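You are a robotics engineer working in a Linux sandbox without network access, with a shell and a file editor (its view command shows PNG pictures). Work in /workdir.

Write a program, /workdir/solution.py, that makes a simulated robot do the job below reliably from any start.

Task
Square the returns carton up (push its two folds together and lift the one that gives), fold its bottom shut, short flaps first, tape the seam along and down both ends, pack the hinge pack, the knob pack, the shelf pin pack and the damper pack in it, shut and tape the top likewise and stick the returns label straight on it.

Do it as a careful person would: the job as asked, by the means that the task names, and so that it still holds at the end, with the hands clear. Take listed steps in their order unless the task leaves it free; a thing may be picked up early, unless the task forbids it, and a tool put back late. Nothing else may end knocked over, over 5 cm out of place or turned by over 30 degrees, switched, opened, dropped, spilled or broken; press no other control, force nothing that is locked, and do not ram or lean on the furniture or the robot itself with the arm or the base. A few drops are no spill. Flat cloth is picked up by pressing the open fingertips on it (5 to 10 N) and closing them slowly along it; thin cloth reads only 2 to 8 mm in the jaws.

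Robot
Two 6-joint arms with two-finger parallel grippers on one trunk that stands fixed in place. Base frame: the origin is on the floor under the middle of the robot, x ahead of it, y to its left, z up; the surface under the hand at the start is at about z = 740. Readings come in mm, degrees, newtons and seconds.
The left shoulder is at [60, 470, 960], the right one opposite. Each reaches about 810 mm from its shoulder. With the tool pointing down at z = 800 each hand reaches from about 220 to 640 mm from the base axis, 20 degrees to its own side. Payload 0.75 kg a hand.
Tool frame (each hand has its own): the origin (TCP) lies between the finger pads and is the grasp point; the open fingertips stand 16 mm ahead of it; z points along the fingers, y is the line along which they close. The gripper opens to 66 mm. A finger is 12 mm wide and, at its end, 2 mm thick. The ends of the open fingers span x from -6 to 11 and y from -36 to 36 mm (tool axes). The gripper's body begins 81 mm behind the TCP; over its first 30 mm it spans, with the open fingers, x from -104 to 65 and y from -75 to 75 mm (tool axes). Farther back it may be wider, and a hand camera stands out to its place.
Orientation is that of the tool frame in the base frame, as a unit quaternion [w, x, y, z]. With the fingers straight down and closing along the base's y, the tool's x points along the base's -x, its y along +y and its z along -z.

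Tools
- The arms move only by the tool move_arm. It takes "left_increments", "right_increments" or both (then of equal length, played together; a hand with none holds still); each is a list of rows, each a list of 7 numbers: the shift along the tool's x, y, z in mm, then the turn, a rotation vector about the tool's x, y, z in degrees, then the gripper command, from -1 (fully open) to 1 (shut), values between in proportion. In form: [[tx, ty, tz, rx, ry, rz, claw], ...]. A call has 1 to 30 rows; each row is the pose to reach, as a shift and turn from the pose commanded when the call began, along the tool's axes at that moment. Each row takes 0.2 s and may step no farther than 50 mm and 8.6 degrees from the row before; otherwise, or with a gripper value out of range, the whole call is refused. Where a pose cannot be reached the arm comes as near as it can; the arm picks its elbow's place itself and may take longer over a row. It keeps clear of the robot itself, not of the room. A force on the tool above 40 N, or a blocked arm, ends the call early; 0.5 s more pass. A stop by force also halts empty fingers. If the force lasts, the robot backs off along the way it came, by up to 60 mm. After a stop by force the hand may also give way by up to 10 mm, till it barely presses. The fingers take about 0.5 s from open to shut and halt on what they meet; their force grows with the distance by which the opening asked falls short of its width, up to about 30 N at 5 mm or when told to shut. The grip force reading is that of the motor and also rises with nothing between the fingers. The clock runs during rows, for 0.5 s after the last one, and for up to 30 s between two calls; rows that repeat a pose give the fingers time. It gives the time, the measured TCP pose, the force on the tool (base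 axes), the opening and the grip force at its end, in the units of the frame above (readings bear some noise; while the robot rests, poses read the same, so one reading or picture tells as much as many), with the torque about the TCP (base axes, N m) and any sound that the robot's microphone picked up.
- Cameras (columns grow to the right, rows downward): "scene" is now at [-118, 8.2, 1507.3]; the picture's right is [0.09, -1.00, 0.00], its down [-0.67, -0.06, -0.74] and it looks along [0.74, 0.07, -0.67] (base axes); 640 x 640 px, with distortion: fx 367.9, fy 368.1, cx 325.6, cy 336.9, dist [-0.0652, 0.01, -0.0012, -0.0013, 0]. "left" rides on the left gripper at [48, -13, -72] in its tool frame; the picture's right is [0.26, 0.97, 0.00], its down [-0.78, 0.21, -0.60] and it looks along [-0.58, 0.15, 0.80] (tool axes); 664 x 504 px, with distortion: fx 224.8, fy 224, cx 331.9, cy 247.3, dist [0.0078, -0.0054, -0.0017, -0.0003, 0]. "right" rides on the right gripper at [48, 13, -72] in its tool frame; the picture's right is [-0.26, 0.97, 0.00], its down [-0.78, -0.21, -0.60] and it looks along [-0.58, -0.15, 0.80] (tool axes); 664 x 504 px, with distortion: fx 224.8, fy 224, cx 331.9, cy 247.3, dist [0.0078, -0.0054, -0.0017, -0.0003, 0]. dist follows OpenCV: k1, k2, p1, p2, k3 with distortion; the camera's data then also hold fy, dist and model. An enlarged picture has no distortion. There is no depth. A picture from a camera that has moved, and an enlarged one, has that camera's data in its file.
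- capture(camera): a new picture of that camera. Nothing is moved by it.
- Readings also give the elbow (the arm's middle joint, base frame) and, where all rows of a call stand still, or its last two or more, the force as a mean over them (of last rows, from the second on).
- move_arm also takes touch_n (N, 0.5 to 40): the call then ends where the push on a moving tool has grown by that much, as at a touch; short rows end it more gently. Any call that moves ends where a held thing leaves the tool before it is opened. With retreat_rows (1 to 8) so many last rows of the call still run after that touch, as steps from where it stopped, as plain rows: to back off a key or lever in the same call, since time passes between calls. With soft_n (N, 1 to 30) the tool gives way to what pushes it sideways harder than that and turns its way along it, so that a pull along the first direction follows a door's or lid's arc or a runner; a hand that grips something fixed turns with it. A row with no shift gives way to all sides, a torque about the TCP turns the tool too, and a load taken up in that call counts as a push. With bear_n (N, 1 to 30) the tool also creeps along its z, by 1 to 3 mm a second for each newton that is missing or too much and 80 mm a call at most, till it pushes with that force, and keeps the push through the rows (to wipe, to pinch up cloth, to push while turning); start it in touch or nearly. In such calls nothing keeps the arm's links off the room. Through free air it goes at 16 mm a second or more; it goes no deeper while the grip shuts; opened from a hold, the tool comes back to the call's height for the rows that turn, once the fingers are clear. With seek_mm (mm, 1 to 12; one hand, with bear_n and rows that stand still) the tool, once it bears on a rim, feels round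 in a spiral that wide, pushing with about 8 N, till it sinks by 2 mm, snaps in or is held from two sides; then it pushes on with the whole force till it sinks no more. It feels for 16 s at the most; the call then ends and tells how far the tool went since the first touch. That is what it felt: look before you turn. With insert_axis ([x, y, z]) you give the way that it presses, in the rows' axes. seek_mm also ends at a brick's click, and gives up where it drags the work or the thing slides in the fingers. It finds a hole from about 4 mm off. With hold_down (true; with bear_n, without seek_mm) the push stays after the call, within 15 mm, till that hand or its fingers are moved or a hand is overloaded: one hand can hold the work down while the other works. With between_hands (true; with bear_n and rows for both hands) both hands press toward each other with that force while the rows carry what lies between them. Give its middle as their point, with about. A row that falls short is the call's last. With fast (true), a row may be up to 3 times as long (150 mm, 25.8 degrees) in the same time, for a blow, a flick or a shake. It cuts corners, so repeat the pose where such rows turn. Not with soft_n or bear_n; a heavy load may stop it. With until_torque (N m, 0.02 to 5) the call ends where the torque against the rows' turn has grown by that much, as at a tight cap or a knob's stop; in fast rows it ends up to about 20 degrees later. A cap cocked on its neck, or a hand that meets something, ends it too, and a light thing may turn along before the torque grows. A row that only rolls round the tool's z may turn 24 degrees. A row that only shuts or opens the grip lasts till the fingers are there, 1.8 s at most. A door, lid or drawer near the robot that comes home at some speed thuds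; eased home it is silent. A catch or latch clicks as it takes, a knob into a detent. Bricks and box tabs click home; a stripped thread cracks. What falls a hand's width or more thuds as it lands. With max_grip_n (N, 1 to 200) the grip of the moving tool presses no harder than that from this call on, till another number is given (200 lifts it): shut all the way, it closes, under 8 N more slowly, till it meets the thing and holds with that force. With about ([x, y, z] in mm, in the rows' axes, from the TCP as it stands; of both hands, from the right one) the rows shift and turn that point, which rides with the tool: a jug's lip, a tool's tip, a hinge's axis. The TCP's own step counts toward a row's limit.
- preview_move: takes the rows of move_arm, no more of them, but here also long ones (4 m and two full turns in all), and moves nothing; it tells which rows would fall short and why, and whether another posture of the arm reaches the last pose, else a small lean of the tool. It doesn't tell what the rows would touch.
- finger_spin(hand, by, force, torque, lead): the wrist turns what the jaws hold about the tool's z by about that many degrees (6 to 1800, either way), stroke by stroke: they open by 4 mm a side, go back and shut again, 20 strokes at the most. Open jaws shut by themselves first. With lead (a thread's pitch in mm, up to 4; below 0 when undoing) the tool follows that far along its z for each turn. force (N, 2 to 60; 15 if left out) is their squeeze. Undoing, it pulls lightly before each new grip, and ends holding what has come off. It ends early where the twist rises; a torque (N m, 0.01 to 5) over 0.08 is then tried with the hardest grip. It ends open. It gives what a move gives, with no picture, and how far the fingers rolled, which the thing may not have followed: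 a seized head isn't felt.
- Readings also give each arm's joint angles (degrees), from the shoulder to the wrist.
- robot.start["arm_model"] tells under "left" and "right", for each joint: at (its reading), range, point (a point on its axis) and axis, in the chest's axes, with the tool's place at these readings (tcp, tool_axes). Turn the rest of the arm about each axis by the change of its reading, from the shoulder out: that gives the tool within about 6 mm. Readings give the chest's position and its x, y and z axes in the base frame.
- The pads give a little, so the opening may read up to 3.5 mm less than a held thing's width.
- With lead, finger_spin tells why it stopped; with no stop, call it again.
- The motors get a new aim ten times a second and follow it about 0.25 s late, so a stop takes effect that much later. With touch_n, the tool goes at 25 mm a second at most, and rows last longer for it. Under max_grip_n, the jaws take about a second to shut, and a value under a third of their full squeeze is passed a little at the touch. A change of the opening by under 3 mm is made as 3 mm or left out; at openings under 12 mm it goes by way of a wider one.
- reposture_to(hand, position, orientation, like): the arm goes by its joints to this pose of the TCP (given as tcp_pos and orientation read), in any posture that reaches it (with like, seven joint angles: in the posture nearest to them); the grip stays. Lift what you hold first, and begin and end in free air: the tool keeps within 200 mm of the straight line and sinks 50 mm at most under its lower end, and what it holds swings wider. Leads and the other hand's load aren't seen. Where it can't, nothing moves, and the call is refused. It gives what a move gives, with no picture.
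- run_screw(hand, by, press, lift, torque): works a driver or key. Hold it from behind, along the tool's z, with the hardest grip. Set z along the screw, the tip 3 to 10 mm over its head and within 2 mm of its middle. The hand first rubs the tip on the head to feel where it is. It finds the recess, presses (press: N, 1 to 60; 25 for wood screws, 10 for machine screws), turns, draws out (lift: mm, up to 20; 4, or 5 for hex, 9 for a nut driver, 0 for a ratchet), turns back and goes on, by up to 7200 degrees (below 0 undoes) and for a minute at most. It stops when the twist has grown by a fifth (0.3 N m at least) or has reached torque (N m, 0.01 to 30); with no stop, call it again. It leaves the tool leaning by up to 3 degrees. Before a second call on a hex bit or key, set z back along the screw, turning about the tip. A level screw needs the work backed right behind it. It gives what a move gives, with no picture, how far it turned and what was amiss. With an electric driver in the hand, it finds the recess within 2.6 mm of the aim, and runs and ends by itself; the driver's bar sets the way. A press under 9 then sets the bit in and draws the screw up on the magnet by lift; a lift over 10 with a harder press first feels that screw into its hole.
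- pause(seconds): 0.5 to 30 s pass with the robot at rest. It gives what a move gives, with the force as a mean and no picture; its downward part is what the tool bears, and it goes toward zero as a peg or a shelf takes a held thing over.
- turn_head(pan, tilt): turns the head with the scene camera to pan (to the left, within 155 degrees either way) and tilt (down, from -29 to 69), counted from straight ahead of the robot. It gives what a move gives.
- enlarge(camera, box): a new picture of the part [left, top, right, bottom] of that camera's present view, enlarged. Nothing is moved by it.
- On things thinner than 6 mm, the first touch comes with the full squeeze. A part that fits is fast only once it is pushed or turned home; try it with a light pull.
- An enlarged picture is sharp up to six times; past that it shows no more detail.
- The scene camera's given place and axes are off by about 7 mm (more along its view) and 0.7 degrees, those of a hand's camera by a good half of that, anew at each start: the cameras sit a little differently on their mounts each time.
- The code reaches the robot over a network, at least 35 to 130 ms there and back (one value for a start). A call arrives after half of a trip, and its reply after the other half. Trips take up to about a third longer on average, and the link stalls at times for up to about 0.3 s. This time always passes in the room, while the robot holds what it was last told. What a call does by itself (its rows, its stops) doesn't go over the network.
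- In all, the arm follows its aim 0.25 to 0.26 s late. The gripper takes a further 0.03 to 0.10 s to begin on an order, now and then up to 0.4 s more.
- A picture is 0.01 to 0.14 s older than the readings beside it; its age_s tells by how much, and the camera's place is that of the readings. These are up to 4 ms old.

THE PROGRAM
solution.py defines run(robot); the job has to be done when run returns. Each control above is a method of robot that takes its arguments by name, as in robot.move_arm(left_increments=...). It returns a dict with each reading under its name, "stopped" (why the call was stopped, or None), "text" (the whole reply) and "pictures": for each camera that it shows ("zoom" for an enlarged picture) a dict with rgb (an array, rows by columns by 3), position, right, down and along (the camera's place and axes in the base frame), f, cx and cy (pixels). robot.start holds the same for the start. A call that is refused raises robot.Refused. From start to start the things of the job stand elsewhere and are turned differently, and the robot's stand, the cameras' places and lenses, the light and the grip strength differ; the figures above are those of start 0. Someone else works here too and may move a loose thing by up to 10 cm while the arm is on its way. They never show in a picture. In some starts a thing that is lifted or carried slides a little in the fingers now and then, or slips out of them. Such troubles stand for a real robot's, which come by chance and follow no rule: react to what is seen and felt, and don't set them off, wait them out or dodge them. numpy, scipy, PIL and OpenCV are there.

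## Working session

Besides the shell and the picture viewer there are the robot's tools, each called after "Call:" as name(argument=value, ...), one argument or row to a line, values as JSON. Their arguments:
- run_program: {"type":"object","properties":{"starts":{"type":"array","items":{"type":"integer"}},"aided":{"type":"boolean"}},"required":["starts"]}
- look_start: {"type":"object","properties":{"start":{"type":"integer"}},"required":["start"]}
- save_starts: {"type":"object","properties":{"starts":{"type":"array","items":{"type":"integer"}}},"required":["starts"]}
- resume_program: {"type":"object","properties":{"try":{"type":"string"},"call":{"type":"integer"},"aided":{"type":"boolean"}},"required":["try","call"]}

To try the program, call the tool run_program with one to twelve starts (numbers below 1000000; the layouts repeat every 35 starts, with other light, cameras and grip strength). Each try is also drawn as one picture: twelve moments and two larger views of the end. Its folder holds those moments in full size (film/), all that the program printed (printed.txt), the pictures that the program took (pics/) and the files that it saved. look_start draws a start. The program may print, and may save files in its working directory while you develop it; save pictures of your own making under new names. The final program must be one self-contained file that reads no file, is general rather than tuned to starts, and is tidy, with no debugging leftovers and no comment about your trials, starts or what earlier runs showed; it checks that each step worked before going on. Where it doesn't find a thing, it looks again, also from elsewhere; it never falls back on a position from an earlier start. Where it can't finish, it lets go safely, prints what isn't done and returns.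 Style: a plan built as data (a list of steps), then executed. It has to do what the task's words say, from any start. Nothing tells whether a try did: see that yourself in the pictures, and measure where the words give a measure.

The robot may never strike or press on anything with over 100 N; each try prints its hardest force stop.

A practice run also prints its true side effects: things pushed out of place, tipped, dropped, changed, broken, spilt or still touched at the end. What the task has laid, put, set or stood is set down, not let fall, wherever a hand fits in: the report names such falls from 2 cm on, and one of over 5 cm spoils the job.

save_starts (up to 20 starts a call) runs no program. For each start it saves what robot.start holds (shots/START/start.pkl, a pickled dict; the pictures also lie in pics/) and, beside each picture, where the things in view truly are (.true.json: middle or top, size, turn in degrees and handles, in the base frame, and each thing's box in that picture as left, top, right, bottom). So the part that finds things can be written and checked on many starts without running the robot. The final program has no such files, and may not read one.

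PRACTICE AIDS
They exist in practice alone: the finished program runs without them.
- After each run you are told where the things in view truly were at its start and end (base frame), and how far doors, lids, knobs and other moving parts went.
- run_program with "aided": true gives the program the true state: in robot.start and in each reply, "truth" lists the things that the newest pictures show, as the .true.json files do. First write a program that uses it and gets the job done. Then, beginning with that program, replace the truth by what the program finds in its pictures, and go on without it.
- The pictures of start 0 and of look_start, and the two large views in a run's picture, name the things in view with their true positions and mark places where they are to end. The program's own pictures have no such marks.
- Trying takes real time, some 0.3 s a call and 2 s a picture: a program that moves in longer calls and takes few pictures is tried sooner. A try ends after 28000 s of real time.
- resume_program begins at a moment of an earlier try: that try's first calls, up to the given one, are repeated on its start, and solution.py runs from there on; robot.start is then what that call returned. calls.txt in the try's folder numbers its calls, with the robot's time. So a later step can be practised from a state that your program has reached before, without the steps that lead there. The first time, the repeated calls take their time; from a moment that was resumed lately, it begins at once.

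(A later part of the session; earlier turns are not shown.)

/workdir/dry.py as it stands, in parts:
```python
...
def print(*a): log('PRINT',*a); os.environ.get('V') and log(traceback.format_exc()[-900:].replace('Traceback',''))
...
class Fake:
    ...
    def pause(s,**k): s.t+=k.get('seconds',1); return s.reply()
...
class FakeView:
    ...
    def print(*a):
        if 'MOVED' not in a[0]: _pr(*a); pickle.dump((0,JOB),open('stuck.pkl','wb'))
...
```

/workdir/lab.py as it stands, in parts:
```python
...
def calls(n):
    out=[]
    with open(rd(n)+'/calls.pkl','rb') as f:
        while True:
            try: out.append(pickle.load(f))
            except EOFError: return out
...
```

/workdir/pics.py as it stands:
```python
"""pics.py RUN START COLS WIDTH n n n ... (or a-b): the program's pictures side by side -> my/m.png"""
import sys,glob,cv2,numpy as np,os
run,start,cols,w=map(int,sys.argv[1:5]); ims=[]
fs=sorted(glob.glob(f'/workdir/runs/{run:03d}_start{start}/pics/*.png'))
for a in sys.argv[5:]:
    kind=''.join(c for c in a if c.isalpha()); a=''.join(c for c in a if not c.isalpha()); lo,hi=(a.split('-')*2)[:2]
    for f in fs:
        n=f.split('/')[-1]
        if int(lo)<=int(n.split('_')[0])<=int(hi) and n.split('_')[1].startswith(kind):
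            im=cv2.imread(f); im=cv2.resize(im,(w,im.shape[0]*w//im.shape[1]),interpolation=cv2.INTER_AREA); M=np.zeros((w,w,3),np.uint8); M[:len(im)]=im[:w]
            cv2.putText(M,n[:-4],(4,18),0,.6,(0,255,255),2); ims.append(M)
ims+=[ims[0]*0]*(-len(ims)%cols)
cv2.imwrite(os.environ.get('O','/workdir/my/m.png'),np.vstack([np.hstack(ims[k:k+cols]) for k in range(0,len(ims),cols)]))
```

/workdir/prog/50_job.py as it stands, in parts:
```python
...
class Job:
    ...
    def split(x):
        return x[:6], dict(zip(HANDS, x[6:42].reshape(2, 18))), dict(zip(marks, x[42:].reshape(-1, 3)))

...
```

View /workdir/my/b339.png

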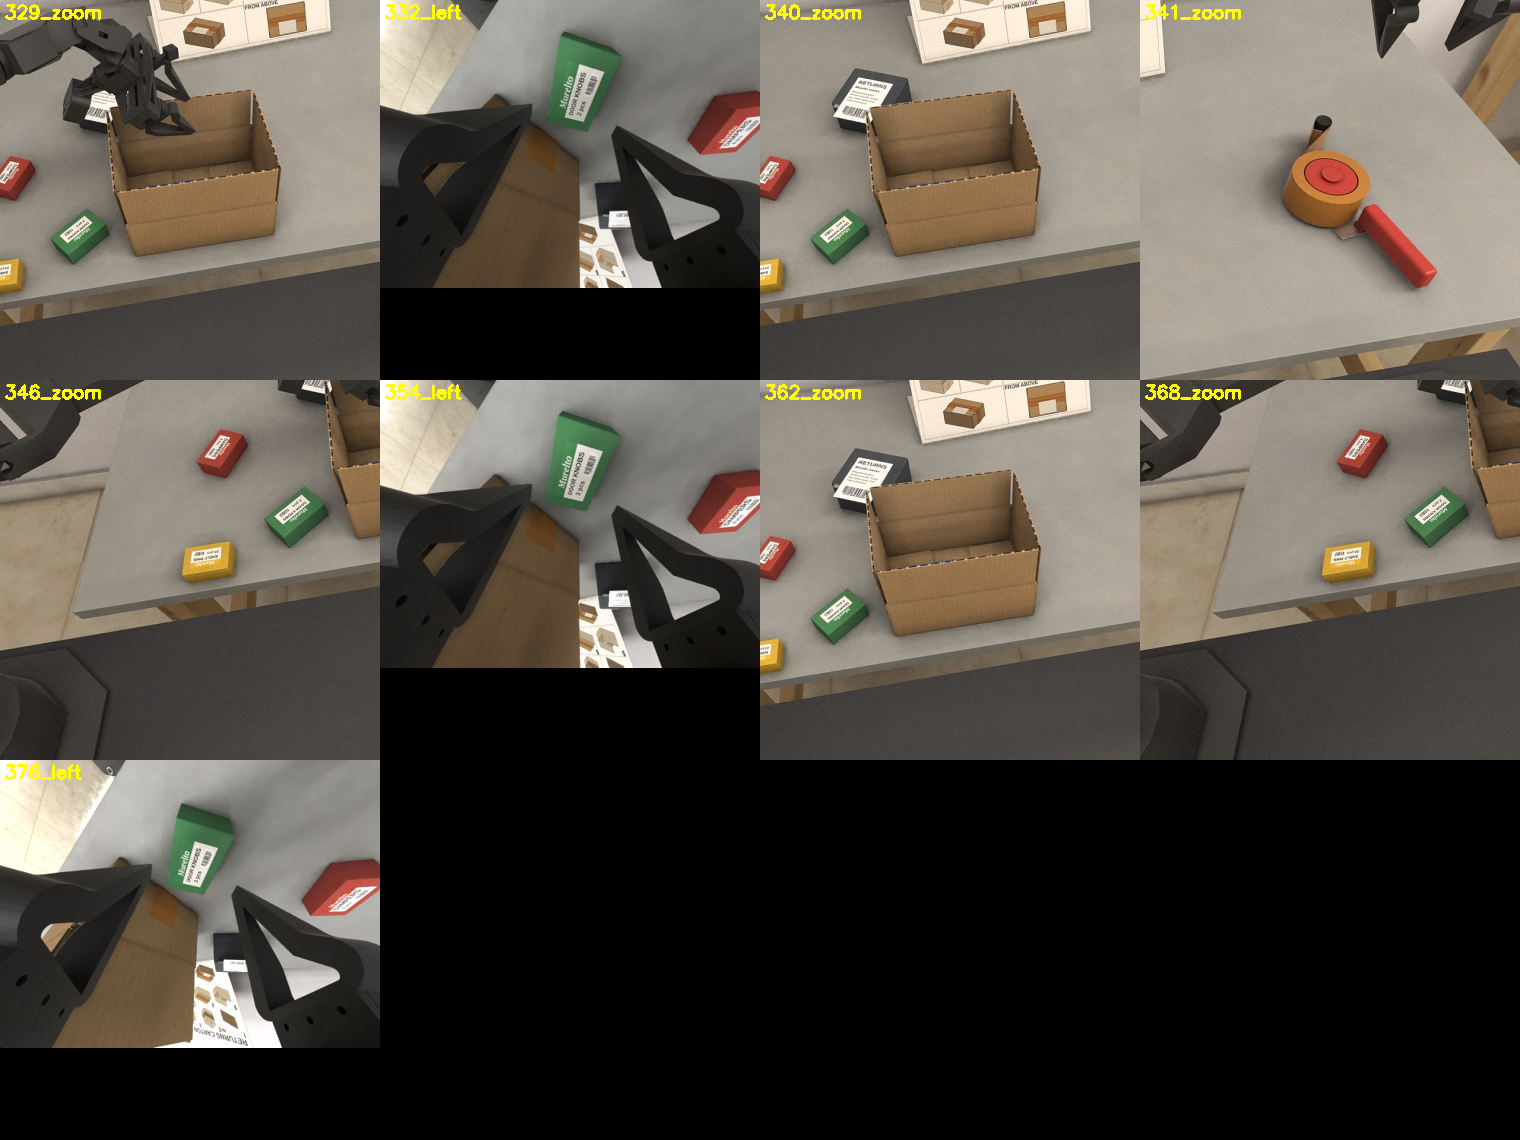

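View /workdir/my/b336.png

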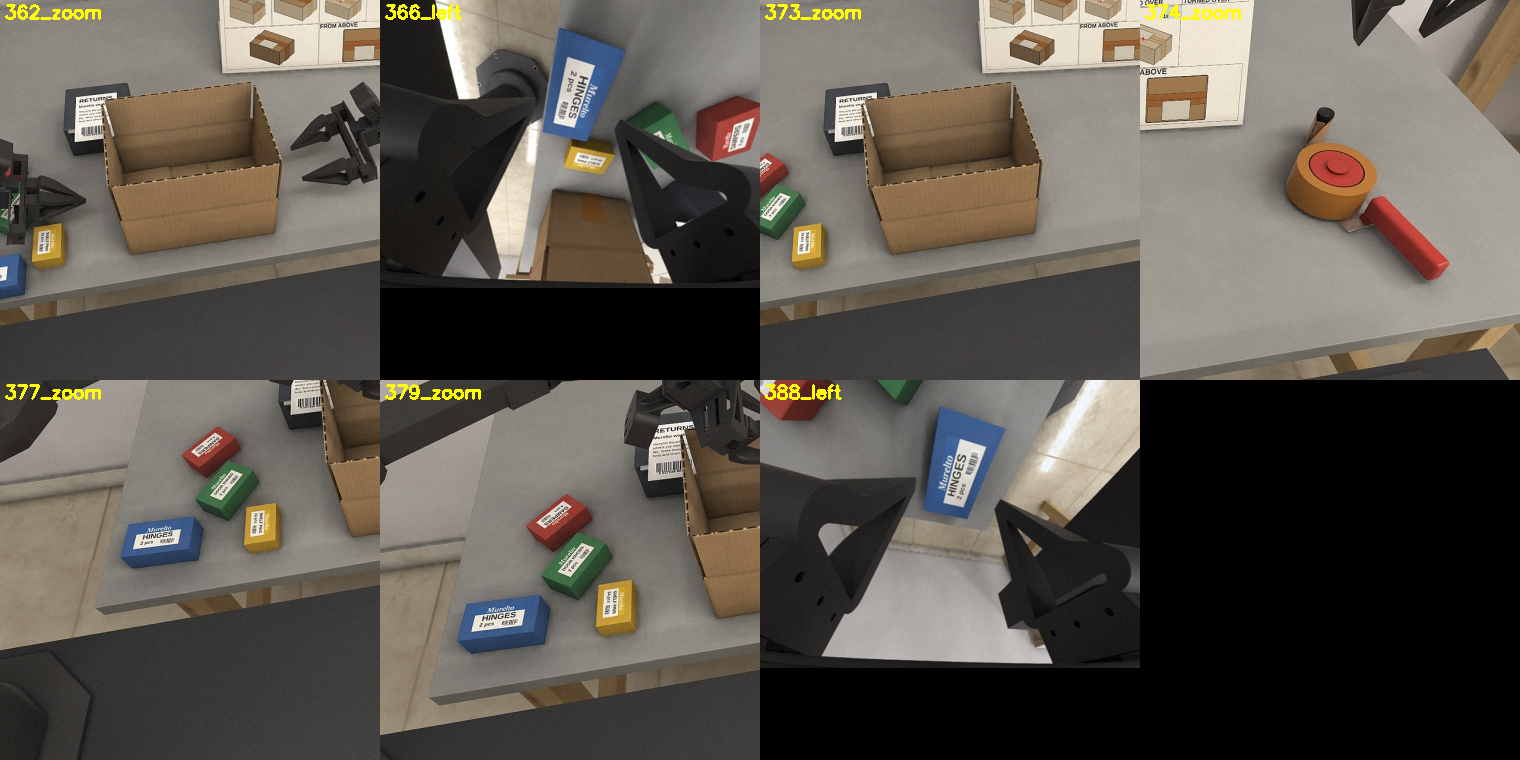

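```bash
cd /workdir && python3 - <<'E'
import glob
for s,pic in ((339,'332_left'),(339,'354_left'),(339,'376_left'),(336,'366_left')):
    d=f'runs/114_start{s}'
    pics=[f.split('/')[-1][:-4] for f in sorted(glob.glob(d+'/pics/*.png')) if not f.split('/')[-1].startswith('000')]
    L=[l.split() for l in open(d+'/calls.txt')]
    shots=[l for l in L if l[-1] in('capture','enlarge')]
    print(len(pics),len(shots))
    n=int(shots[pics.index(pic)][0])
    print(s,pic,[' '.join(l) for l in L[n-1:n+6]])
E
cat > solution.py <<'E'
import cv2, numpy as np
def run(robot):
    s = robot.start
    for k in s:
        if k.startswith('left') or k in ('t', 'stopped'):
            print(k, s[k])
    a = robot.capture(camera='left')
    print('truth', [t for t in a.get('truth', []) if 'knob' in str(t)])
    robot.enlarge(camera='scene', box=[60, 260, 300, 500])
    r = robot.pause(seconds=1.5)
    for k in r:
        if k.startswith('left'):
            print(k, r[k])
    robot.capture(camera='left')
E
```

```text
161 161
339 332_left ['290 658.6 s capture', '291 660.7 s move_arm', '292 664.8 s move_arm', '293 666.6 s move_arm', '294 670.5 s move_arm', '295 671.4 s reposture_to', '296 672.2 s reposture_to']
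161 161
339 354_left ['311 690.8 s capture', '312 693.0 s move_arm', '313 697.2 s move_arm', '314 699.0 s move_arm', '315 703.0 s move_arm', '316 703.9 s reposture_to', '317 704.7 s reposture_to']
161 161
339 376_left ['332 722.3 s capture', '333 724.5 s move_arm', '334 726.5 s move_arm', '335 728.2 s move_arm', '336 733.1 s move_arm', '337 736.4 s move_arm', '338 737.8 s move_arm']
165 165
336 366_left ['322 697.5 s capture', '323 699.5 s move_arm', '324 703.7 s move_arm', '325 705.5 s move_arm', '326 709.5 s move_arm', '327 710.3 s reposture_to', '328 711.1 s reposture_to']
```

Call:
resume_program(
  try="114_start339",
  call=292,
  aided=true,
)

```text
start 339: the program ran to its end; ended at 667 s after 4 calls; force stops 0; side effects: returns carton left top is still touched; picture: runs/115_start339/film.png
truly, at the start (base frame, mm): returns carton middle [358.0, -131.0, 742.0], turned -85.0 degrees; hinge pack middle [489.0, 161.0, 759.0], turned 171.0 degrees; returns carton inside top [313.0, -135.0, 828.0], turned -85.0 degrees; knob pack middle [352.0, 173.0, 758.0], turned 129.0 degrees; shelf pin pack middle [400.0, 43.0, 755.0], turned -95.0 degrees; damper pack middle [505.0, 301.0, 756.0], turned 153.0 degrees; returns label middle [622.0, 116.0, 815.0], turned -116.0 degrees; returns carton left wall middle [355.0, -96.0, 749.0], turned to 2.0 degrees (shut 90.0, open 0.0); returns carton left bottom flap middle [265.0, -104.0, 749.0], turned to 0.0 degrees (shut 90.0, open 0.0); returns carton front bottom flap middle [264.0, -139.0, 742.0], turned to 0.0 degrees (shut 90.0, open 0.0); returns carton left top flap middle [444.0, -89.0, 749.0], turned to 0.0 degrees (shut 90.0, open 0.0); returns carton front top flap middle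 [451.0, -123.0, 742.0], turned to 0.0 degrees (shut 90.0, open 0.0); returns carton back wall middle [372.0, -301.0, 752.0], turned to 178.0 degrees (shut 90.0, open 0.0); returns carton back bottom flap middle [278.0, -308.0, 752.0], turned to 0.0 degrees (shut 90.0, open 0.0); label feeder middle [645.0, 104.0, 777.0], turned -116.0 degrees; returns carton back top flap middle [465.0, -293.0, 752.0], turned to 0.0 degrees (shut 90.0, open 0.0)
truly, at the end (base frame, mm): returns carton middle [478.0, -31.0, 792.0], turned -90.0 degrees; hinge pack middle [391.0, 11.0, 766.0], turned -90.0 degrees; knob pack middle [352.0, 173.0, 758.0], turned 129.0 degrees; shelf pin pack middle [298.0, 304.0, 755.0], turned 90.0 degrees; damper pack middle [505.0, 301.0, 756.0], turned 153.0 degrees; returns label middle [622.0, 116.0, 815.0], turned -116.0 degrees; returns carton left wall middle [391.0, 88.0, 792.0], turned to 87.7 degrees (shut 90.0, open 0.0); returns carton left top flap middle [392.0, 80.0, 881.0], turned to 10.9 degrees (shut 90.0, open 0.0); returns carton left bottom flap middle [393.0, 45.0, 745.0], turned to 89.9 degrees (shut 90.0, open 0.0); returns carton back wall middle [304.0, -37.0, 792.0], turned to 92.3 degrees (shut 90.0, open 0.0); returns carton front bottom flap middle [435.0, -31.0, 742.0], turned to 90.1 degrees (shut 90.0, open 0.0); returns carton back top flap middle [305.0, -37.0, 886.0], turned to 0.3 degrees (shut 90.0, open 0.0); returns carton front top flap middle [477.0, -31.0, 886.0], turned to 0.7 degrees (shut 90.0, open 0.0); returns carton right bottom flap middle [389.0, -113.0, 746.0], turned to 89.9 degrees (shut 90.0, open 0.0); label feeder middle [645.0, 104.0, 777.0], turned -116.0 degrees; returns carton right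 wall middle [391.0, -156.0, 792.0], turned to 87.7 degrees (shut 90.0, open 0.0)
truly, parts that move: returns carton left wall turns from 90 (shut) to 0 (open) degrees: 2 at the start, 2 to 116.7 on the way, 87.7 at the end; returns carton left bottom flap turns from 90 (shut) to 0 (open) degrees: 0 at the start, 0 to 103.5 on the way, 89.9 at the end; returns carton front bottom flap turns from 90 (shut) to 0 (open) degrees: 0 at the start, -1.5 to 90.3 on the way, 90.1 at the end; returns carton left top flap turns from 90 (shut) to 0 (open) degrees: 0 at the start, 0 to 10.9 on the way, 10.9 at the end; returns carton front top flap turns from 90 (shut) to 0 (open) degrees: 0 at the start, -2.6 to 11.9 on the way, 0.7 at the end; returns carton back wall turns from 90 (shut) to 0 (open) degrees: 178 at the start, 63.3 to 178 on the way, 92.3 at the end; returns carton back bottom flap turns from 90 (shut) to 0 (open) degrees: 0 at the start, -1.3 to 90.3 on the way, 90.1 at the end; returns carton back top flap turns from 90 (shut) to 0 (open) degrees: 0 at the start, -8.6 to 5.3 on the way, 0.3 at the end
stopped None
t 664.8
left_tcp_pos [365.0, 140.5, 807.0]
left_orientation [0.131, 0.438, 0.888, -0.059]
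left_ft_force [-6.0, 0.8, 33.9]
left_mean force [-6.67, 1.93, 34.5]
left_ft_torque [-1.67, -0.96, -0.18]
left_gripper_width 0.0
left_grip_force 23.6
left_joint angles [46.8, 24.4, 0.0, 110.0, 2.1, 29.1, -7.5]
left_elbow [182.1, 340.1, 1209.0]
left joints allow a turn about the tool's z of [170.0, -180.0]
truth [{'name': 'knob pack', 'centre': [352.0, 173.0, 758.0], 'size': [80.0, 50.0, 36.0], 'yaw': 129.0, 'tilt': 0, 'foot_top_z': [740.0, 776.0]}]
left_tcp_pos [365.1, 140.5, 807.0]
left_orientation [0.131, 0.438, 0.888, -0.059]
left_ft_force [-5.3, 1.5, 35.7]
left_mean force [-5.11, 0.86, 34.14]
left_ft_torque [-1.67, -0.94, -0.17]
left_gripper_width 0.0
left_grip_force 23.0
left_joint angles [46.8, 24.4, 0.0, 110.0, 2.1, 29.1, -7.5]
left_elbow [182.1, 340.1, 1209.0]
```

```bash
cd /workdir && cp old/solution_114.py solution.py && ls runs/115_start339/pics && O=/workdir/my/c339.png python3 pics.py 115 339 2 700 1-999 ; sed -n 1,32p solution.py; sed -n 140,181p solution.py; sed -n 288,310p solution.py; sed -n 804,897p solution.py; sed -n 955,976p solution.py; grep -n "RAIL_ROOM" solution.py
```

```text
337_left.json
337_left.png
338_zoom.json
338_zoom.png
340_left.json
340_left.png
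"""Erects, tapes, packs, closes and labels a returns carton with two soft arms.

Lengths are in mm, angles in degrees and forces in N; places are in the base
frame unless a name says otherwise.  The job is the list of steps in PLAN, at
the end of the file.
"""
from contextlib import suppress
from functools import partial
from itertools import chain, product

import cv2
import numpy as np
from scipy.ndimage import binary_fill_holes
from scipy.optimize import least_squares
from scipy.spatial.transform import Rotation


class Trouble(Exception):
    """A step did not have the effect that it should have."""


class Unreachable(Trouble):
    """An arm cannot take a pose, or finds no clear way to it."""


# ------------------------------------------------------------------ geometry

X, Y, Z = np.eye(3)
TABLE = 740.0
CUBE = np.array([(x, y, z) for x in (-.5, .5) for y in (-.5, .5) for z in (-.5, .5)])




def box_distance(box, points):
    """Signed distance of points from a box, given as (pose of its middle, size)."""
    pose, size = box
    beyond = np.abs((points - pose.p) @ pose.R) - np.asarray(size) / 2
    return norm(np.maximum(beyond, 0)) + np.minimum(beyond.max(-1), 0)


def gap_to(boxes, points):
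    return min((box_distance(box, points).min() for box in boxes), default=np.inf)


# ---------------------------------------------------------------------- arms

HANDS = ("left", "right")
OPEN = 66.0
TIP = vec(3, 0, 15.5)  # the end of the shut fingers, in the tool frame
LINKS = [vec(0, 0, 0), vec(59.55, 0, 300), vec(0, 0, 200), vec(0, 0, 100), vec(0, 0, 104.7), vec(0, 0, 95.1)]
LIMITS = np.array([(-175, 175), (-104, 70), (16, 178), (-175, 175), (-105, 126), (-175, 175)], float)
LINK_WEIGHTS = [(1, vec(21, 0, 226), 7.7), (2, vec(0, 0, 106), 3.1), (3, vec(0, 0, 51), 4.0),
                (4, vec(0, 0, 47), 1.1), (5, vec(-12, 0, -15), 5.9)]
STIFFNESS = vec(1.08, 4.7, 4.0, 1.35, 1.5, 0.5)  # N m for each degree that a joint is off its aim
NOTHING = np.zeros((0, 4))
REST = vec(0, -15, 95, 0, 90, 0)  # a posture that leaves the table free


def other_hand(hand):
    return HANDS[hand == "left"]


def joint_turns(axis, degrees):
    """Rotation matrices about the y or z axis for an array of angles."""
    i, j = (0, 1) if axis == 2 else (2, 0)
    R = np.zeros(np.shape(degrees) + (3, 3))
    R[..., axis, axis] = 1
    R[..., i, i] = R[..., j, j] = cos(degrees)
    R[..., j, i] = sin(degrees)
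    R[..., i, j] = -R[..., j, i]
    return R


        friction = vec(.12, .29, .1, .13, .12, .18) + vec(0, .08, .08, .15, .1, 0) * np.abs(own + extra)
        return sag - drift * friction

    def hand_balls(self, opening):
        """Balls (x, y, z, radius) that cover the hand, in the tool frame."""
        finger = [(3, 1, 11, 4.5), (2, 4, -2, 8), (0, 8, -19, 13), (0, 13, -40, 17), (0, 13, -65, 18)]
        fingers = [(x, side * (opening / 2 + y), z, r) for side in (-1, 1) for x, y, z, r in finger]
        rail = [(x, y, -98, 18) for x in (-16, 16) for y in (-52, -26, 0, 26, 52)]
        rest = [(51, 13 * self.side, -76, 14), (-79, 0, -106, 29), (-45, 0, -115, 18),
                (0, 0, -135, 30), (0, 0, -168, 32), (0, 0, -200, 40)]
        return fingers + rail + rest

    def balls(self, q, opening=None, carried=None):
        """Centres (for each posture in q) and radii of balls that cover the hand, its load and the forearm."""
        places, _, links = self.chain(np.atleast_2d(q) + self.error[:6])
        hand = np.vstack([self.hand_balls(self.opening if opening is None else opening),
                          self.carried if carried is None else carried])
        along = np.linspace(0, .88, 8)[:, None]
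        centres = np.concatenate([places[-1][:, None] + hand[:, :3] @ links[-1].transpose(0, 2, 1),
                                  places[2][:, None] * (1 - along) + places[4][:, None] * along], axis=1)
        return self.footing(self.error) @ centres, np.r_[hand[:, 3], np.full(len(along), 36)]


    # Keeping clear

    def clearance(self, hand, postures, ignore=(), opening=None, carried=None):
        """For each posture, the least distance of the arm from the obstacles and from the other arm."""
        centres, radii = self.arms[hand].balls(postures, opening, carried)
        gaps = [box_distance(box, centres) for name, boxes in self.obstacles.items() if name not in ignore
                for box in boxes]
        for other in self.arms.values():
            if other.name != hand and other.name not in ignore:
                others, other_radii = other.balls(other.goal)
                gaps.append((norm(centres[:, :, None] - others[0]) - other_radii).min(-1) - 10)
        return (np.min(gaps, axis=0) - radii).min(-1)

    def way_is_clear(self, hand, corners, margin=28):
        """Whether a way through postures keeps a margin, or near its ends as much as they have."""
        way = np.vstack([np.linspace(a, b, int(np.abs(b - a).max() / 3) + 2) for a, b in zip(corners, corners[1:])])
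        centres = self.arms[hand].balls(way)[0]
        gone = np.r_[0, np.cumsum(norm(np.diff(centres, axis=0)).max(1))]
        gaps = self.clearance(hand, way)
        needed = np.minimum(gaps[0] - 2 + .1 * gone, gaps[-1] - 2 + .1 * (gone[-1] - gone))
        return np.all(gaps > np.minimum(needed, margin))

    def route(self, hand, end):
        """Postures that lead an arm clear of everything to the posture `end`."""
        arm = self.arms[hand]

        def raised(q, height, back):
            pose = arm.pose_at(q)
            above = arm.postures(pose + height * (Z - back * pose.R[:, 2]))
            near = [p for p in above if np.abs(p - q).max() < 70]
            return near[0] if near else np.clip(q - vec(0, height / 8, 0, 0, 0, 0), *(LIMITS + (4, -4)).T)

        start = arm.goal
        vias = [[]] + [[raised(start, height, first), raised(end, height, last)]
                       for height, first, last in product((50, 100, 170, 250), (0, .4), (0, .4))]
        for spread in np.repeat((10, 20, 30, 45), 100):
            pair = [q + spread * self.chance.normal((-.4, -.6, 0, 0, 0, 0), (.8, .7, .7, 1, 1, 1))
                    for q in (start, end)]
            vias.append([np.clip(q, *(LIMITS + (4, -4)).T) for q in pair])
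        for via in vias:
            if self.way_is_clear(hand, [start, *via, end]):
                return [*via, end]
        raise Unreachable(f"the {hand} arm has no clear way to {arm.pose_at(end).p.round()}")

    def posture_for(self, hand, poses):
        """A posture at the first pose from which the arm can go on through the others."""
        arm = self.arms[hand]
        for q in sorted(arm.postures(poses[0]), key=lambda q: abs(q[3]) + .3 * np.abs(q - arm.goal).max()):
            try:
                arm.track(q, poses[1:])
                return q
            except Unreachable:
                continue
        raise Unreachable(f"the {hand} hand cannot work at {poses[-1].p.round()}")

    def room_for(self, hand, poses, ignore=(), opening=None, carried=None):
        """The least distance from the obstacles of a hand that follows these poses; very low if it cannot."""
        arm = self.arms[hand]
        if not all(arm.postures(pose, self.reserve) for pose in poses[::-1]):
            return -np.inf
        try:
            way = arm.track(self.posture_for(hand, poses), poses[1:])
        except Unreachable:
            return -np.inf
        if len(way) > 1 and np.abs(way[:, 4]).min() < 7:  # the wrist would be straight, where it spins
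            return -np.inf
        return self.clearance(hand, way, HANDS + tuple(ignore), opening, carried).min()

    def travel(self, hand, goal, then=(), opening=None):
        """Takes a hand through free air to a posture, or to a pose from which it can follow `then`."""
        arm = self.arms[hand]
        end = goal if isinstance(goal, np.ndarray) else self.posture_for(hand, [goal, *then])
        other = self.arms[other_hand(hand)]
        if not other.effort.any() and self.clearance(hand, end, ignore=self.obstacles)[0] < 10:
            self.follow_route(other.name, REST)
        if np.abs(end - arm.goal).max() > .05 or opening not in (None, arm.opening):
            self.follow_route(hand, end, opening)

    def follow_route(self, hand, end, opening=None):
        """Takes an arm along a clear route; if it falls short on the way, it goes on more slowly from there."""
        route = self.route(hand, end)
        try:
            self.move(speed=200, opening=opening, **{hand: route})
        except Unreachable as trouble:
            print(f"{trouble}; going on")
            self.move(speed=100, opening=opening, **{hand: self.route(hand, end)})

    def rest(self):
        """Takes both arms out of the scene camera's way."""
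        for hand in HANDS:
            self.travel(hand, REST)

    # Looking

    def note(self, name, pose):
        self.places[name] = pose
        self.rig.obstacles[name] = [(pose @ Pose(middle), size) for middle, size in BULKS[name]]
        return pose

    def note_carton(self, carton):
        self.carton, self.rig.obstacles["carton"] = carton, carton.plates
        for name, pose in self.packed.items():
            self.note(name, carton.pose @ pose)
        return carton

    def note_held(self, hand, name, hold):
        arm, (weight, middle, balls) = self.rig.arms[hand], LOADS[name]
        self.held[hand] = name, hold
        arm.load, arm.carried = (weight, hold.inverse @ middle), np.c_[hold.inverse @ balls[:, :3], balls[:, 3]]
        if name != "label":
            self.rig.obstacles.pop(name, None)

    def note_empty(self, hand):
        self.held.pop(hand, None)
        self.rig.arms[hand].load, self.rig.arms[hand].carried = None, NOTHING

1116:RAIL_ROOM = np.array([(x, y, -98, 23) for x in (-16, 16) for y in (-55, 55)])  # kept free around the jaws' rail
1194:        if (job.rig.room_for(hand, [lift.above, grasp], [name], pack_opening(name), RAIL_ROOM) > 3
```

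View /workdir/my/c339.png

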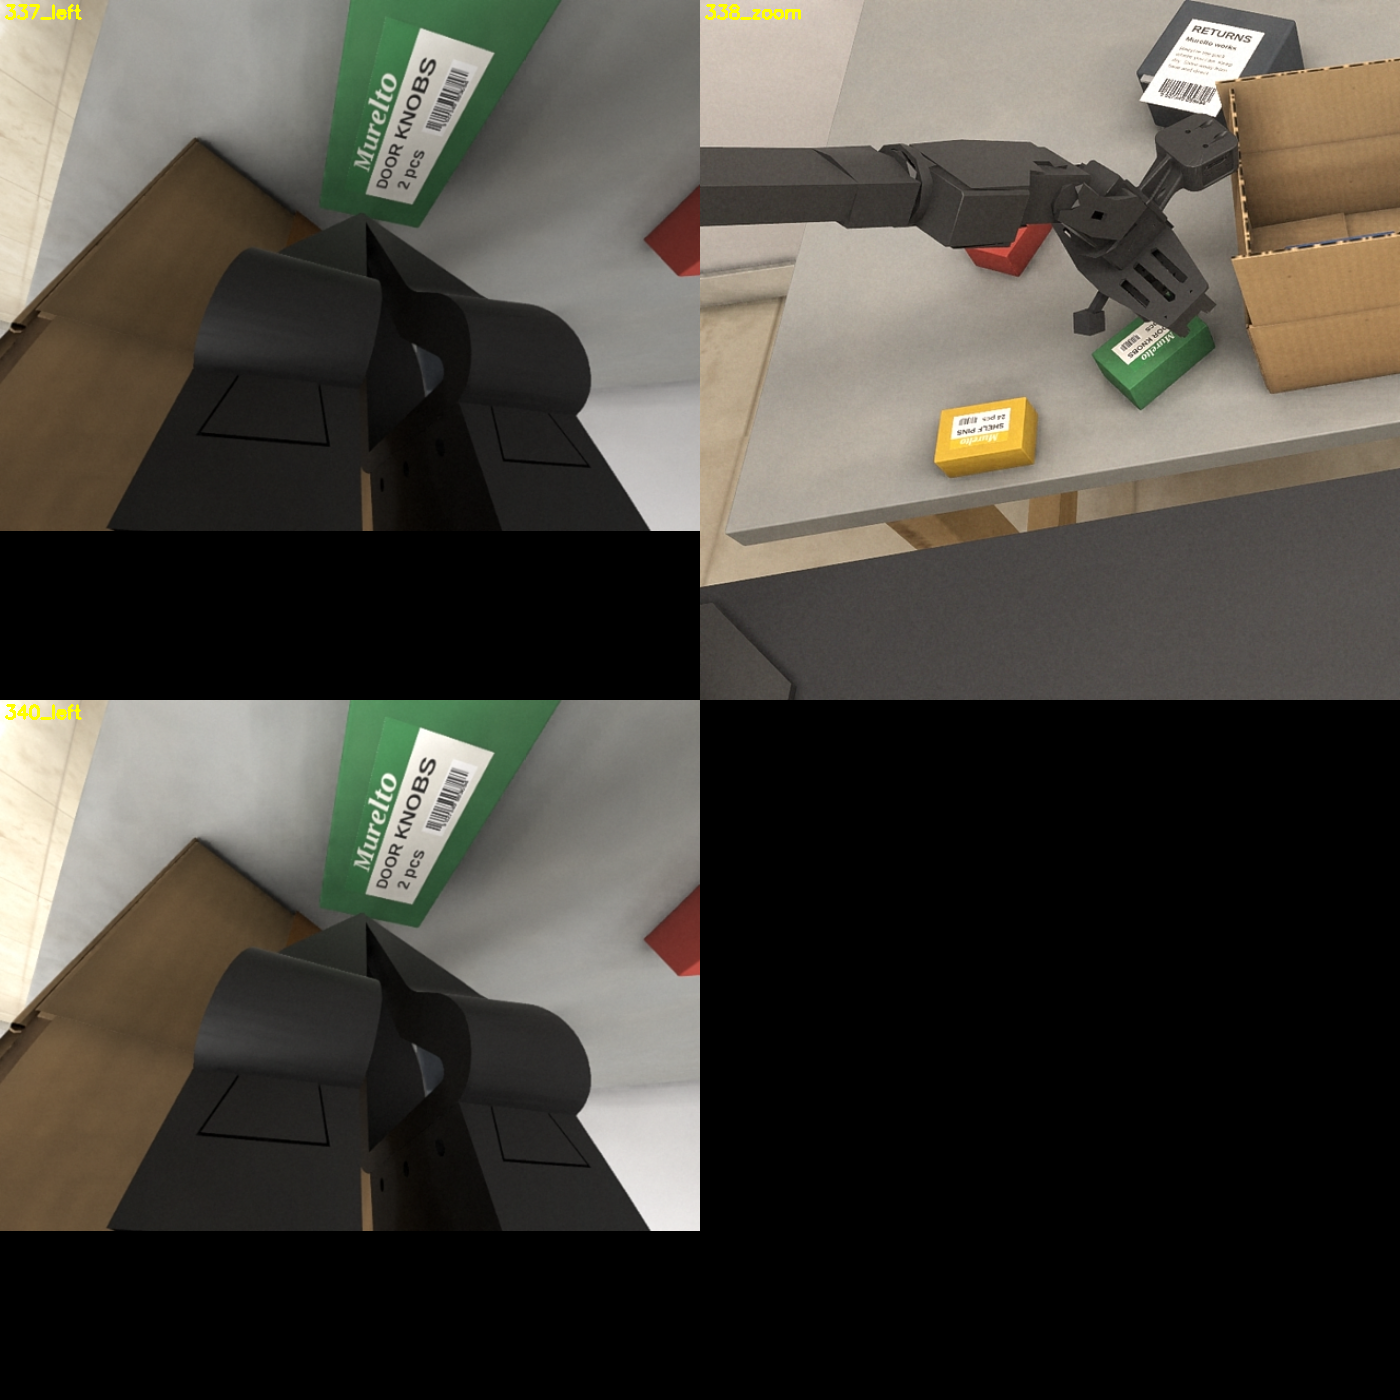

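```bash
cd /workdir && cat > solution.py <<'E'
def run(robot):
    s = robot.start
    for k in s:
        if k.startswith(('left_', 'right_')) or k in ('t', 'stopped'):
            print(k, s[k])
    robot.capture(camera='left')
    robot.capture(camera='right')
    robot.enlarge(camera='scene', box=[120, 220, 520, 520])
E
sed -n 258,290p old/solution_114.py; sed -n 706,795p old/solution_114.py; sed -n 1147,1172p old/solution_114.py; sed -n 2054,2151p old/solution_114.py
```

```text
        if not found:
            raise Unreachable(f"the {self.name} hand cannot reach {pose.p.round()}")
        return min(found, key=lambda q: np.abs(q - near).sum())

    def track(self, q, poses):
        """Postures, close together, that take the tool from posture q straight through the poses."""
        way = [q]
        for pose in poses:
            start = self.pose_at(way[-1])
            count = int(max(norm(pose.p - start.p) / 12, norm(turn_of(start.R.T @ pose.R)) / 4)) + 1
            for k in range(count):
                way.append(self.posture(start.toward(pose, (k + 1) / count), way[-1]))
                if np.abs(way[-1] - way[-2]).max() > 35:
                    raise Unreachable(f"the {self.name} wrist would have to flip on the way")
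        return np.array(way)

    def torques(self, q, force, at):
        """Joint torques of a force on the tool point `at`."""
        places, joint_axes, links = self.chain(q)
        return np.cross(joint_axes, places[-1] + links[-1] @ at - places[:-1]) @ force / 1000

    def lag(self, q, drift):
        """How far weight and friction keep the joints off their aim."""
        places, joint_axes, links = self.chain(q)
        own = np.zeros(6)
        for k, point, weight in LINK_WEIGHTS:
            lever = np.cross(joint_axes, places[k] + links[k] @ point - places[:-1])
            own[:k + 1] -= weight * lever[:k + 1, 2] / 1000
        extra = self.torques(q, -self.load[0] * Z, self.load[1]) if self.load else np.zeros(6)
        sag = vec(0, .26, 0, 0, 0, 0) + vec(0, .12, .12, .75, .2, .5) * own + extra / STIFFNESS
        friction = vec(.12, .29, .1, .13, .12, .18) + vec(0, .08, .08, .15, .1, 0) * np.abs(own + extra)
        return sag - drift * friction

    def relax(self, hand):
        """Aims an arm at where it is, so that it presses on nothing and its aim is known exactly."""
        arm = self.arms[hand]
        arm.goal, arm.effort, arm.drift = arm.joints, np.zeros(6), np.zeros(6)
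        arm.aim = arm.joints - arm.lag(arm.joints, arm.drift)
        pose = arm.nominal(arm.aim)
        try:
            self.call("reposture_to", hand=hand, position=pose.p.tolist(), like=np.insert(arm.aim, 2, 0).tolist(),
                      orientation=np.roll(Rotation.from_matrix(pose.R).as_quat(), 1).tolist())
        except self.robot.Refused:
            arm.aim = arm.joints

    def play(self, rows, opening=None, **options):
        """Sends rows of motor aims to the arms, whose fingers go evenly to `opening` meanwhile.

        Raises Trouble if the robot stops short.
        """
        arguments = {}
        for hand, aims in rows.items():
            arm = self.arms[hand]
            steps = [arm.nominal(arm.aim).inverse @ arm.nominal(aim) for aim in aims]
            widths = np.linspace(arm.opening, arm.opening if opening is None else opening, len(aims) + 1)[1:]
            arm.opening = widths[-1]
            arguments[hand + "_increments"] = [np.r_[step.p, turn_of(step.R), 1 - 2 * width / OPEN].tolist()
                                               for step, width in zip(steps, widths)]
        try:
            reply = self.call("move_arm", **arguments, **options)
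        except self.robot.Refused as refusal:
            reply = {"stopped": f"refused: {refusal}"}
        if reply["stopped"]:
            for hand in HANDS:
                self.relax(hand)
            raise Trouble(f"a move ended early ({reply['stopped']})")
        if any("out of reach" in key for key in reply):
            for hand in rows:
                self.relax(hand)
            raise Unreachable("an arm fell short of its pose")
        for hand, aims in rows.items():
            self.arms[hand].aim = aims[-1]

    def move(self, speed=150, dwell=0, opening=None, **paths):
        """Takes one or both hands through waypoints, in step with each other.

        A waypoint is a Pose or a Press, reached on a straight line, or a posture, reached by the joints.
        """
        paths = {hand: path if isinstance(path, list) else [path] for hand, path in paths.items()}
        states = {hand: [np.r_[self.arms[hand].goal, self.arms[hand].effort]] for hand in paths}
        for k in range(max(map(len, paths.values()))):
            legs = {hand: self.leg(self.arms[hand], states[hand][-1], path[min(k, len(path) - 1)])
                    for hand, path in paths.items()}
            shares = np.linspace(0, 1, max(map(len, legs.values())))[1:]
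            for hand, leg in legs.items():
                states[hand] += list(resample(leg, np.linspace(0, 1, len(leg)), shares))
        states = {hand: np.array(way) for hand, way in states.items()}
        clock = np.r_[0, np.cumsum(np.max([self.rows_for(self.arms[hand], way, speed)
                                           for hand, way in states.items()], axis=0))]
        calls = int(clock[-1] / (26 - dwell)) + 1
        for k in range(calls):
            times = clock[-1] / calls * (k + eased(clock[-1] / calls))
            rows = {hand: [self.aim_for(self.arms[hand], state) for state in resample(way, clock, times)]
                    for hand, way in states.items()}
            self.play({hand: aims + aims[-1:] * dwell * (k == calls - 1) for hand, aims in rows.items()}, opening)

    @staticmethod
    def leg(arm, state, waypoint):
        """Postures and pressing torques, side by side, from a state to a waypoint."""
        if isinstance(waypoint, np.ndarray):
            way = np.linspace(state[:6], waypoint, int(np.abs(waypoint - state[:6]).max() / 2) + 2)
        else:
            way = arm.track(state[:6], [waypoint])
        effort = arm.torques(way[-1], waypoint.force, waypoint.at) if isinstance(waypoint, Press) else np.zeros(6)
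        return np.hstack([way, np.linspace(state[6:], effort, len(way))])

    @staticmethod
    def rows_for(arm, states, speed):
        """How many rows of 0.2 s each step between states is to take."""
        aims = states[:, :6] + states[:, 6:] / STIFFNESS
        places, _, links = arm.chain(aims)
        turned = norm(turn_of(links[-1][:-1].transpose(0, 2, 1) @ links[-1][1:]))
        return np.max([norm(np.diff(places[-1], axis=0)) / min(speed / 5, 32), turned / min(speed / 12, 6.2),
                       np.abs(np.diff(aims, axis=0)).max(1) / 12], axis=0) + 1e-6

    @staticmethod
    def aim_for(arm, state):
        """The motor aim that brings the joints to a state against weight and friction."""
        arm.drift = np.clip(arm.drift + np.clip((state[:6] - arm.goal) / .15, -1.2, 1.2), -1, 1)
        arm.goal, arm.effort = state[:6], state[6:]
        aim = arm.goal - arm.lag(arm.goal, arm.drift) + arm.effort / STIFFNESS
        return np.clip(aim, LIMITS[:, 0] + .5, LIMITS[:, 1] - .5)

def feel_level(rig, hand, pose):
    """By how much the fingertips are higher than in this pose when they rest on what is under them."""
    for depth in (2.5, 5, 7.5, 10):
        rig.move(speed=60, dwell=1, **{hand: pose - depth * Z})
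        height = (rig.arms[hand].pose @ TIP - pose @ TIP)[2]
        if height > 1.8 - depth:
            return height
    raise Trouble(f"the {hand} hand feels nothing under it")


def drag(rig, opening, force, height=50, **ways):
    """Slides a thing over the table under the fingertips of one or both hands; each goes from one pose to another."""
    for hand in sorted(set(HANDS) - set(ways)):
        rig.travel(hand, REST)
    slides, exits = {}, {}
    for hand, (touch, end) in ways.items():
        rig.travel(hand, touch + height * Z, [touch, end], opening=opening)
        rig.move(**{hand: touch + 10 * Z})
        level = feel_level(rig, hand, touch) * Z
        pull = force * (.4 * (end.p - touch.p) / max(norm(end.p - touch.p), 20) - Z)
        slides[hand] = [Press(touch + level, -force * Z), Press(end + level, pull)]
        exits[hand] = [end + level, end + (height + 10) * Z]
    rig.move(speed=70, **slides)
    rig.move(speed=100, **exits)


def clear_hands(job):
    """Puts down what the hands hold and takes the arms out of the way."""
    rig = job.rig
    if any(arm.effort.any() for arm in rig.arms.values()):
        rig.move(speed=40, left=rig.left.goal, right=rig.right.goal)  # both stop pressing at once
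    for hand, arm in rig.arms.items():
        name, hold = job.held.get(hand, (None, None))
        if name != "label" and rig.width(hand) < 10:
            job.note_empty(hand)
        if hand not in job.held and rig.clearance(hand, arm.goal)[0] < 25:
            opening = max(arm.opening, min(rig.width(hand) + 14, OPEN))
            for back, up in ((40, 25), (40, 0), (15, 40)):
                with suppress(Unreachable):
                    rig.move(speed=80, opening=opening, **{hand: arm.target - back * arm.target.R[:, 2] + up * Z})
                    break
    for hand, (name, hold) in list(job.held.items()):
        if name == "tape gun":
            put_gun_back(job)
        elif name in PACKS:
            rig.travel(hand, job.places[name] @ hold + 60 * Z)
            set_down(job, hand, job.places[name])
    for hand in HANDS:
        rig.travel(hand, REST)
        rig.relax(hand)


def look_again(job):
    """Finds the things anew, as they may have slipped or been moved; a pack may have fallen into the carton."""
    if not job.spots:
        return
    carton = job.carton
    if carton.lying:
        job.see_carton(carton, carton.but(corner=FLAT), carton.but(corner=50), Carton(job.spots["bench"]))
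    else:
        job.see_carton(carton, *(carton.but(upper=folds) for folds in FOLDS))
    is_open = job.carton.lower and len(job.packed) < len(PACKS)
    for name in ["tape gun", *PACKS]:
        if name not in job.packed and not (is_open and name in PACKS and is_in_carton(job, name)):
            job.find(name)


def closing(end):
    """The steps that shut and tape the end of the carton that is up."""
    return [
        (f"fold the short flaps of the {end} in", fold_short_flaps),
        (f"fold the far long flap of the {end} over them", crease_long_flap, FAR),
        (f"fold the near long flap of the {end} over them", crease_long_flap, NEAR),
        (f"press the {end} shut", press_long_flaps),
        (f"turn the {end}'s seam toward the tape gun", shove, "taping"),
        (f"tape the {end}", tape),
    ]


PLAN = [  # what is done, the function that does and checks it, and its arguments
    ("look the table over", survey),
    ("make room for the carton", make_room),
    ("draw the flat carton within reach", draw_near),
    ("square the carton up", square_up),
    ("stand it bottom up", stand_up),
    *closing("bottom"),
    ("see that there is still room", make_room),
    ("slide the carton to where it can be turned over", shove, "turning"),
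    ("turn it upright", turn_over),
    *[(f"pack the {name}", pack, name) for name in PACKS],
    *closing("top"),
    ("lay the label on the top", lay_label),
    ("press the label on", press_label),
    ("take the hands away", clear_hands),
]
ATTEMPTS = 8


def carry_out(job, title, action, *arguments):
    """Does one step; after trouble of any kind it lets go, looks and does it anew.  Tells whether it worked."""
    for attempt in range(ATTEMPTS):
        job.again, job.rig.reserve = attempt > 0, max(10 - 2 * attempt, 4)
        try:
            if any(name != "label" for name, _ in job.held.values()):
                raise Trouble("the hands are not free yet")
            action(job, *arguments)
            return True
        except Exception as trouble:
            print(f"{title}: {trouble}")
        try:
            clear_hands(job)
            look_again(job)
        except Exception as trouble:
            print(f"letting go: {trouble}")
    return False


def run(robot):
    job = Job(robot)
    for number, step in enumerate(PLAN):
        if not carry_out(job, *step):
            print("Not done:", "; ".join(title for title, *_ in PLAN[number:]))
            return
    print("Done.")
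```

Call:
resume_program(
  try="114_start337",
  call=90,
)

```text
start 337: the program ran to its end; ended at 207 s after 3 calls; force stops 0; side effects: none; picture: runs/116_start337/film.png
truly, at the start (base frame, mm): returns carton middle [346.0, -146.0, 742.0], turned -84.0 degrees; hinge pack middle [348.0, 95.0, 759.0], turned 26.0 degrees; returns carton inside top [302.0, -151.0, 828.0], turned -84.0 degrees; knob pack middle [345.0, 240.0, 758.0], turned 84.0 degrees; shelf pin pack middle [521.0, 0.0, 755.0], turned 69.0 degrees; damper pack middle [465.0, 197.0, 756.0], turned 36.0 degrees; returns label middle [636.0, 156.0, 815.0], turned -126.0 degrees; returns carton left wall middle [343.0, -111.0, 749.0], turned to 2.0 degrees (shut 90.0, open 0.0); returns carton left bottom flap middle [253.0, -121.0, 749.0], turned to 0.0 degrees (shut 90.0, open 0.0); returns carton front bottom flap middle [253.0, -156.0, 742.0], turned to 0.0 degrees (shut 90.0, open 0.0); returns carton left top flap middle [432.0, -102.0, 749.0], turned to 0.0 degrees (shut 90.0, open 0.0); returns carton front top flap middle [439.0, -137.0, 742.0], turned to 0.0 degrees (shut 90.0, open 0.0); returns carton back wall middle [363.0, -315.0, 752.0], turned to 178.0 degrees (shut 90.0, open 0.0); returns carton back bottom flap middle [270.0, -325.0, 752.0], turned to 0.0 degrees (shut 90.0, open 0.0); returns carton back top flap middle [457.0, -306.0, 752.0], turned to 0.0 degrees (shut 90.0, open 0.0); label feeder middle [657.0, 140.0, 777.0], turned -126.0 degrees
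truly, at the end (base frame, mm): returns carton middle [347.0, -147.0, 742.0], turned -84.0 degrees; hinge pack middle [413.0, 304.0, 759.0], turned -45.0 degrees; returns carton inside top [302.0, -152.0, 829.0], turned -84.0 degrees; knob pack middle [345.0, 240.0, 758.0], turned 84.0 degrees; shelf pin pack middle [296.0, 153.0, 755.0], turned -90.0 degrees; damper pack middle [465.0, 197.0, 756.0], turned 36.0 degrees; returns label middle [636.0, 156.0, 815.0], turned -126.0 degrees; returns carton left wall middle [343.0, -112.0, 749.0], turned to 2.0 degrees (shut 90.0, open 0.0); returns carton left bottom flap middle [254.0, -121.0, 748.0], turned to 0.3 degrees (shut 90.0, open 0.0); returns carton left top flap middle [433.0, -104.0, 748.0], turned to 0.3 degrees (shut 90.0, open 0.0); returns carton front bottom flap middle [253.0, -157.0, 742.0], turned to -0.0 degrees (shut 90.0, open 0.0); returns carton front top flap middle [440.0, -138.0, 742.0], turned to 0.0 degrees (shut 90.0, open 0.0); returns carton right wall middle [367.0, -352.0, 745.0], turned to 2.0 degrees (shut 90.0, open 0.0); returns carton back wall middle [363.0, -316.0, 752.0], turned to 178.0 degrees (shut 90.0, open 0.0); returns carton right top flap middle [456.0, -343.0, 745.0], turned to 0.0 degrees (shut 90.0, open 0.0); returns carton right bottom flap middle [277.0, -360.0, 745.0], turned to 0.0 degrees (shut 90.0, open 0.0)
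truly, parts that move: returns carton left wall turns from 90 (shut) to 0 (open) degrees: 2 at the start, 2 to 2 on the way, 2 at the end; returns carton left bottom flap turns from 90 (shut) to 0 (open) degrees: 0 at the start, 0 to 0.3 on the way, 0.3 at the end; returns carton front bottom flap turns from 90 (shut) to 0 (open) degrees: 0 at the start, -0.1 to 0 on the way, -0 at the end; returns carton left top flap turns from 90 (shut) to 0 (open) degrees: 0 at the start, 0 to 0.3 on the way, 0.3 at the end; returns carton front top flap turns from 90 (shut) to 0 (open) degrees: 0 at the start, 0 to 0 on the way, 0 at the end; returns carton back wall turns from 90 (shut) to 0 (open) degrees: 178 at the start, 178 to 178 on the way, 178 at the end; returns carton back bottom flap turns from 90 (shut) to 0 (open) degrees: 0 at the start, 0 to 0 on the way, 0 at the end; returns carton back top flap turns from 90 (shut) to 0 (open) degrees: 0 at the start, 0 to 0 on the way, 0 at the end
stopped stopped in row 17 (right hand): the arm was blocked (hand on something outside); the commanded pose is now the measured one
t 206.6
left_tcp_pos [338.6, -13.3, 762.2]
left_orientation [0.136, 0.622, 0.756, -0.154]
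left_ft_force [0.4, 1.6, 3.3]
left_ft_torque [0.1, -0.11, 0.07]
left_gripper_width 40.9
left_grip_force 0.0
left_joint angles [55.6, 44.7, 0.0, 83.7, 23.0, 33.4, -40.6]
left_elbow [202.9, 261.0, 1132.1]
right_tcp_pos [379.0, -409.8, 900.7]
right_orientation [0.001, 0.747, -0.665, -0.002]
right_ft_force [1.4, 0.6, 2.4]
right_ft_torque [-0.01, 0.12, -0.02]
right_gripper_width 49.0
right_grip_force 0.0
right_joint angles [10.6, 2.0, 0.0, 119.6, 0.0, 58.6, -86.2]
right_elbow [129.0, -456.8, 1258.1]
```

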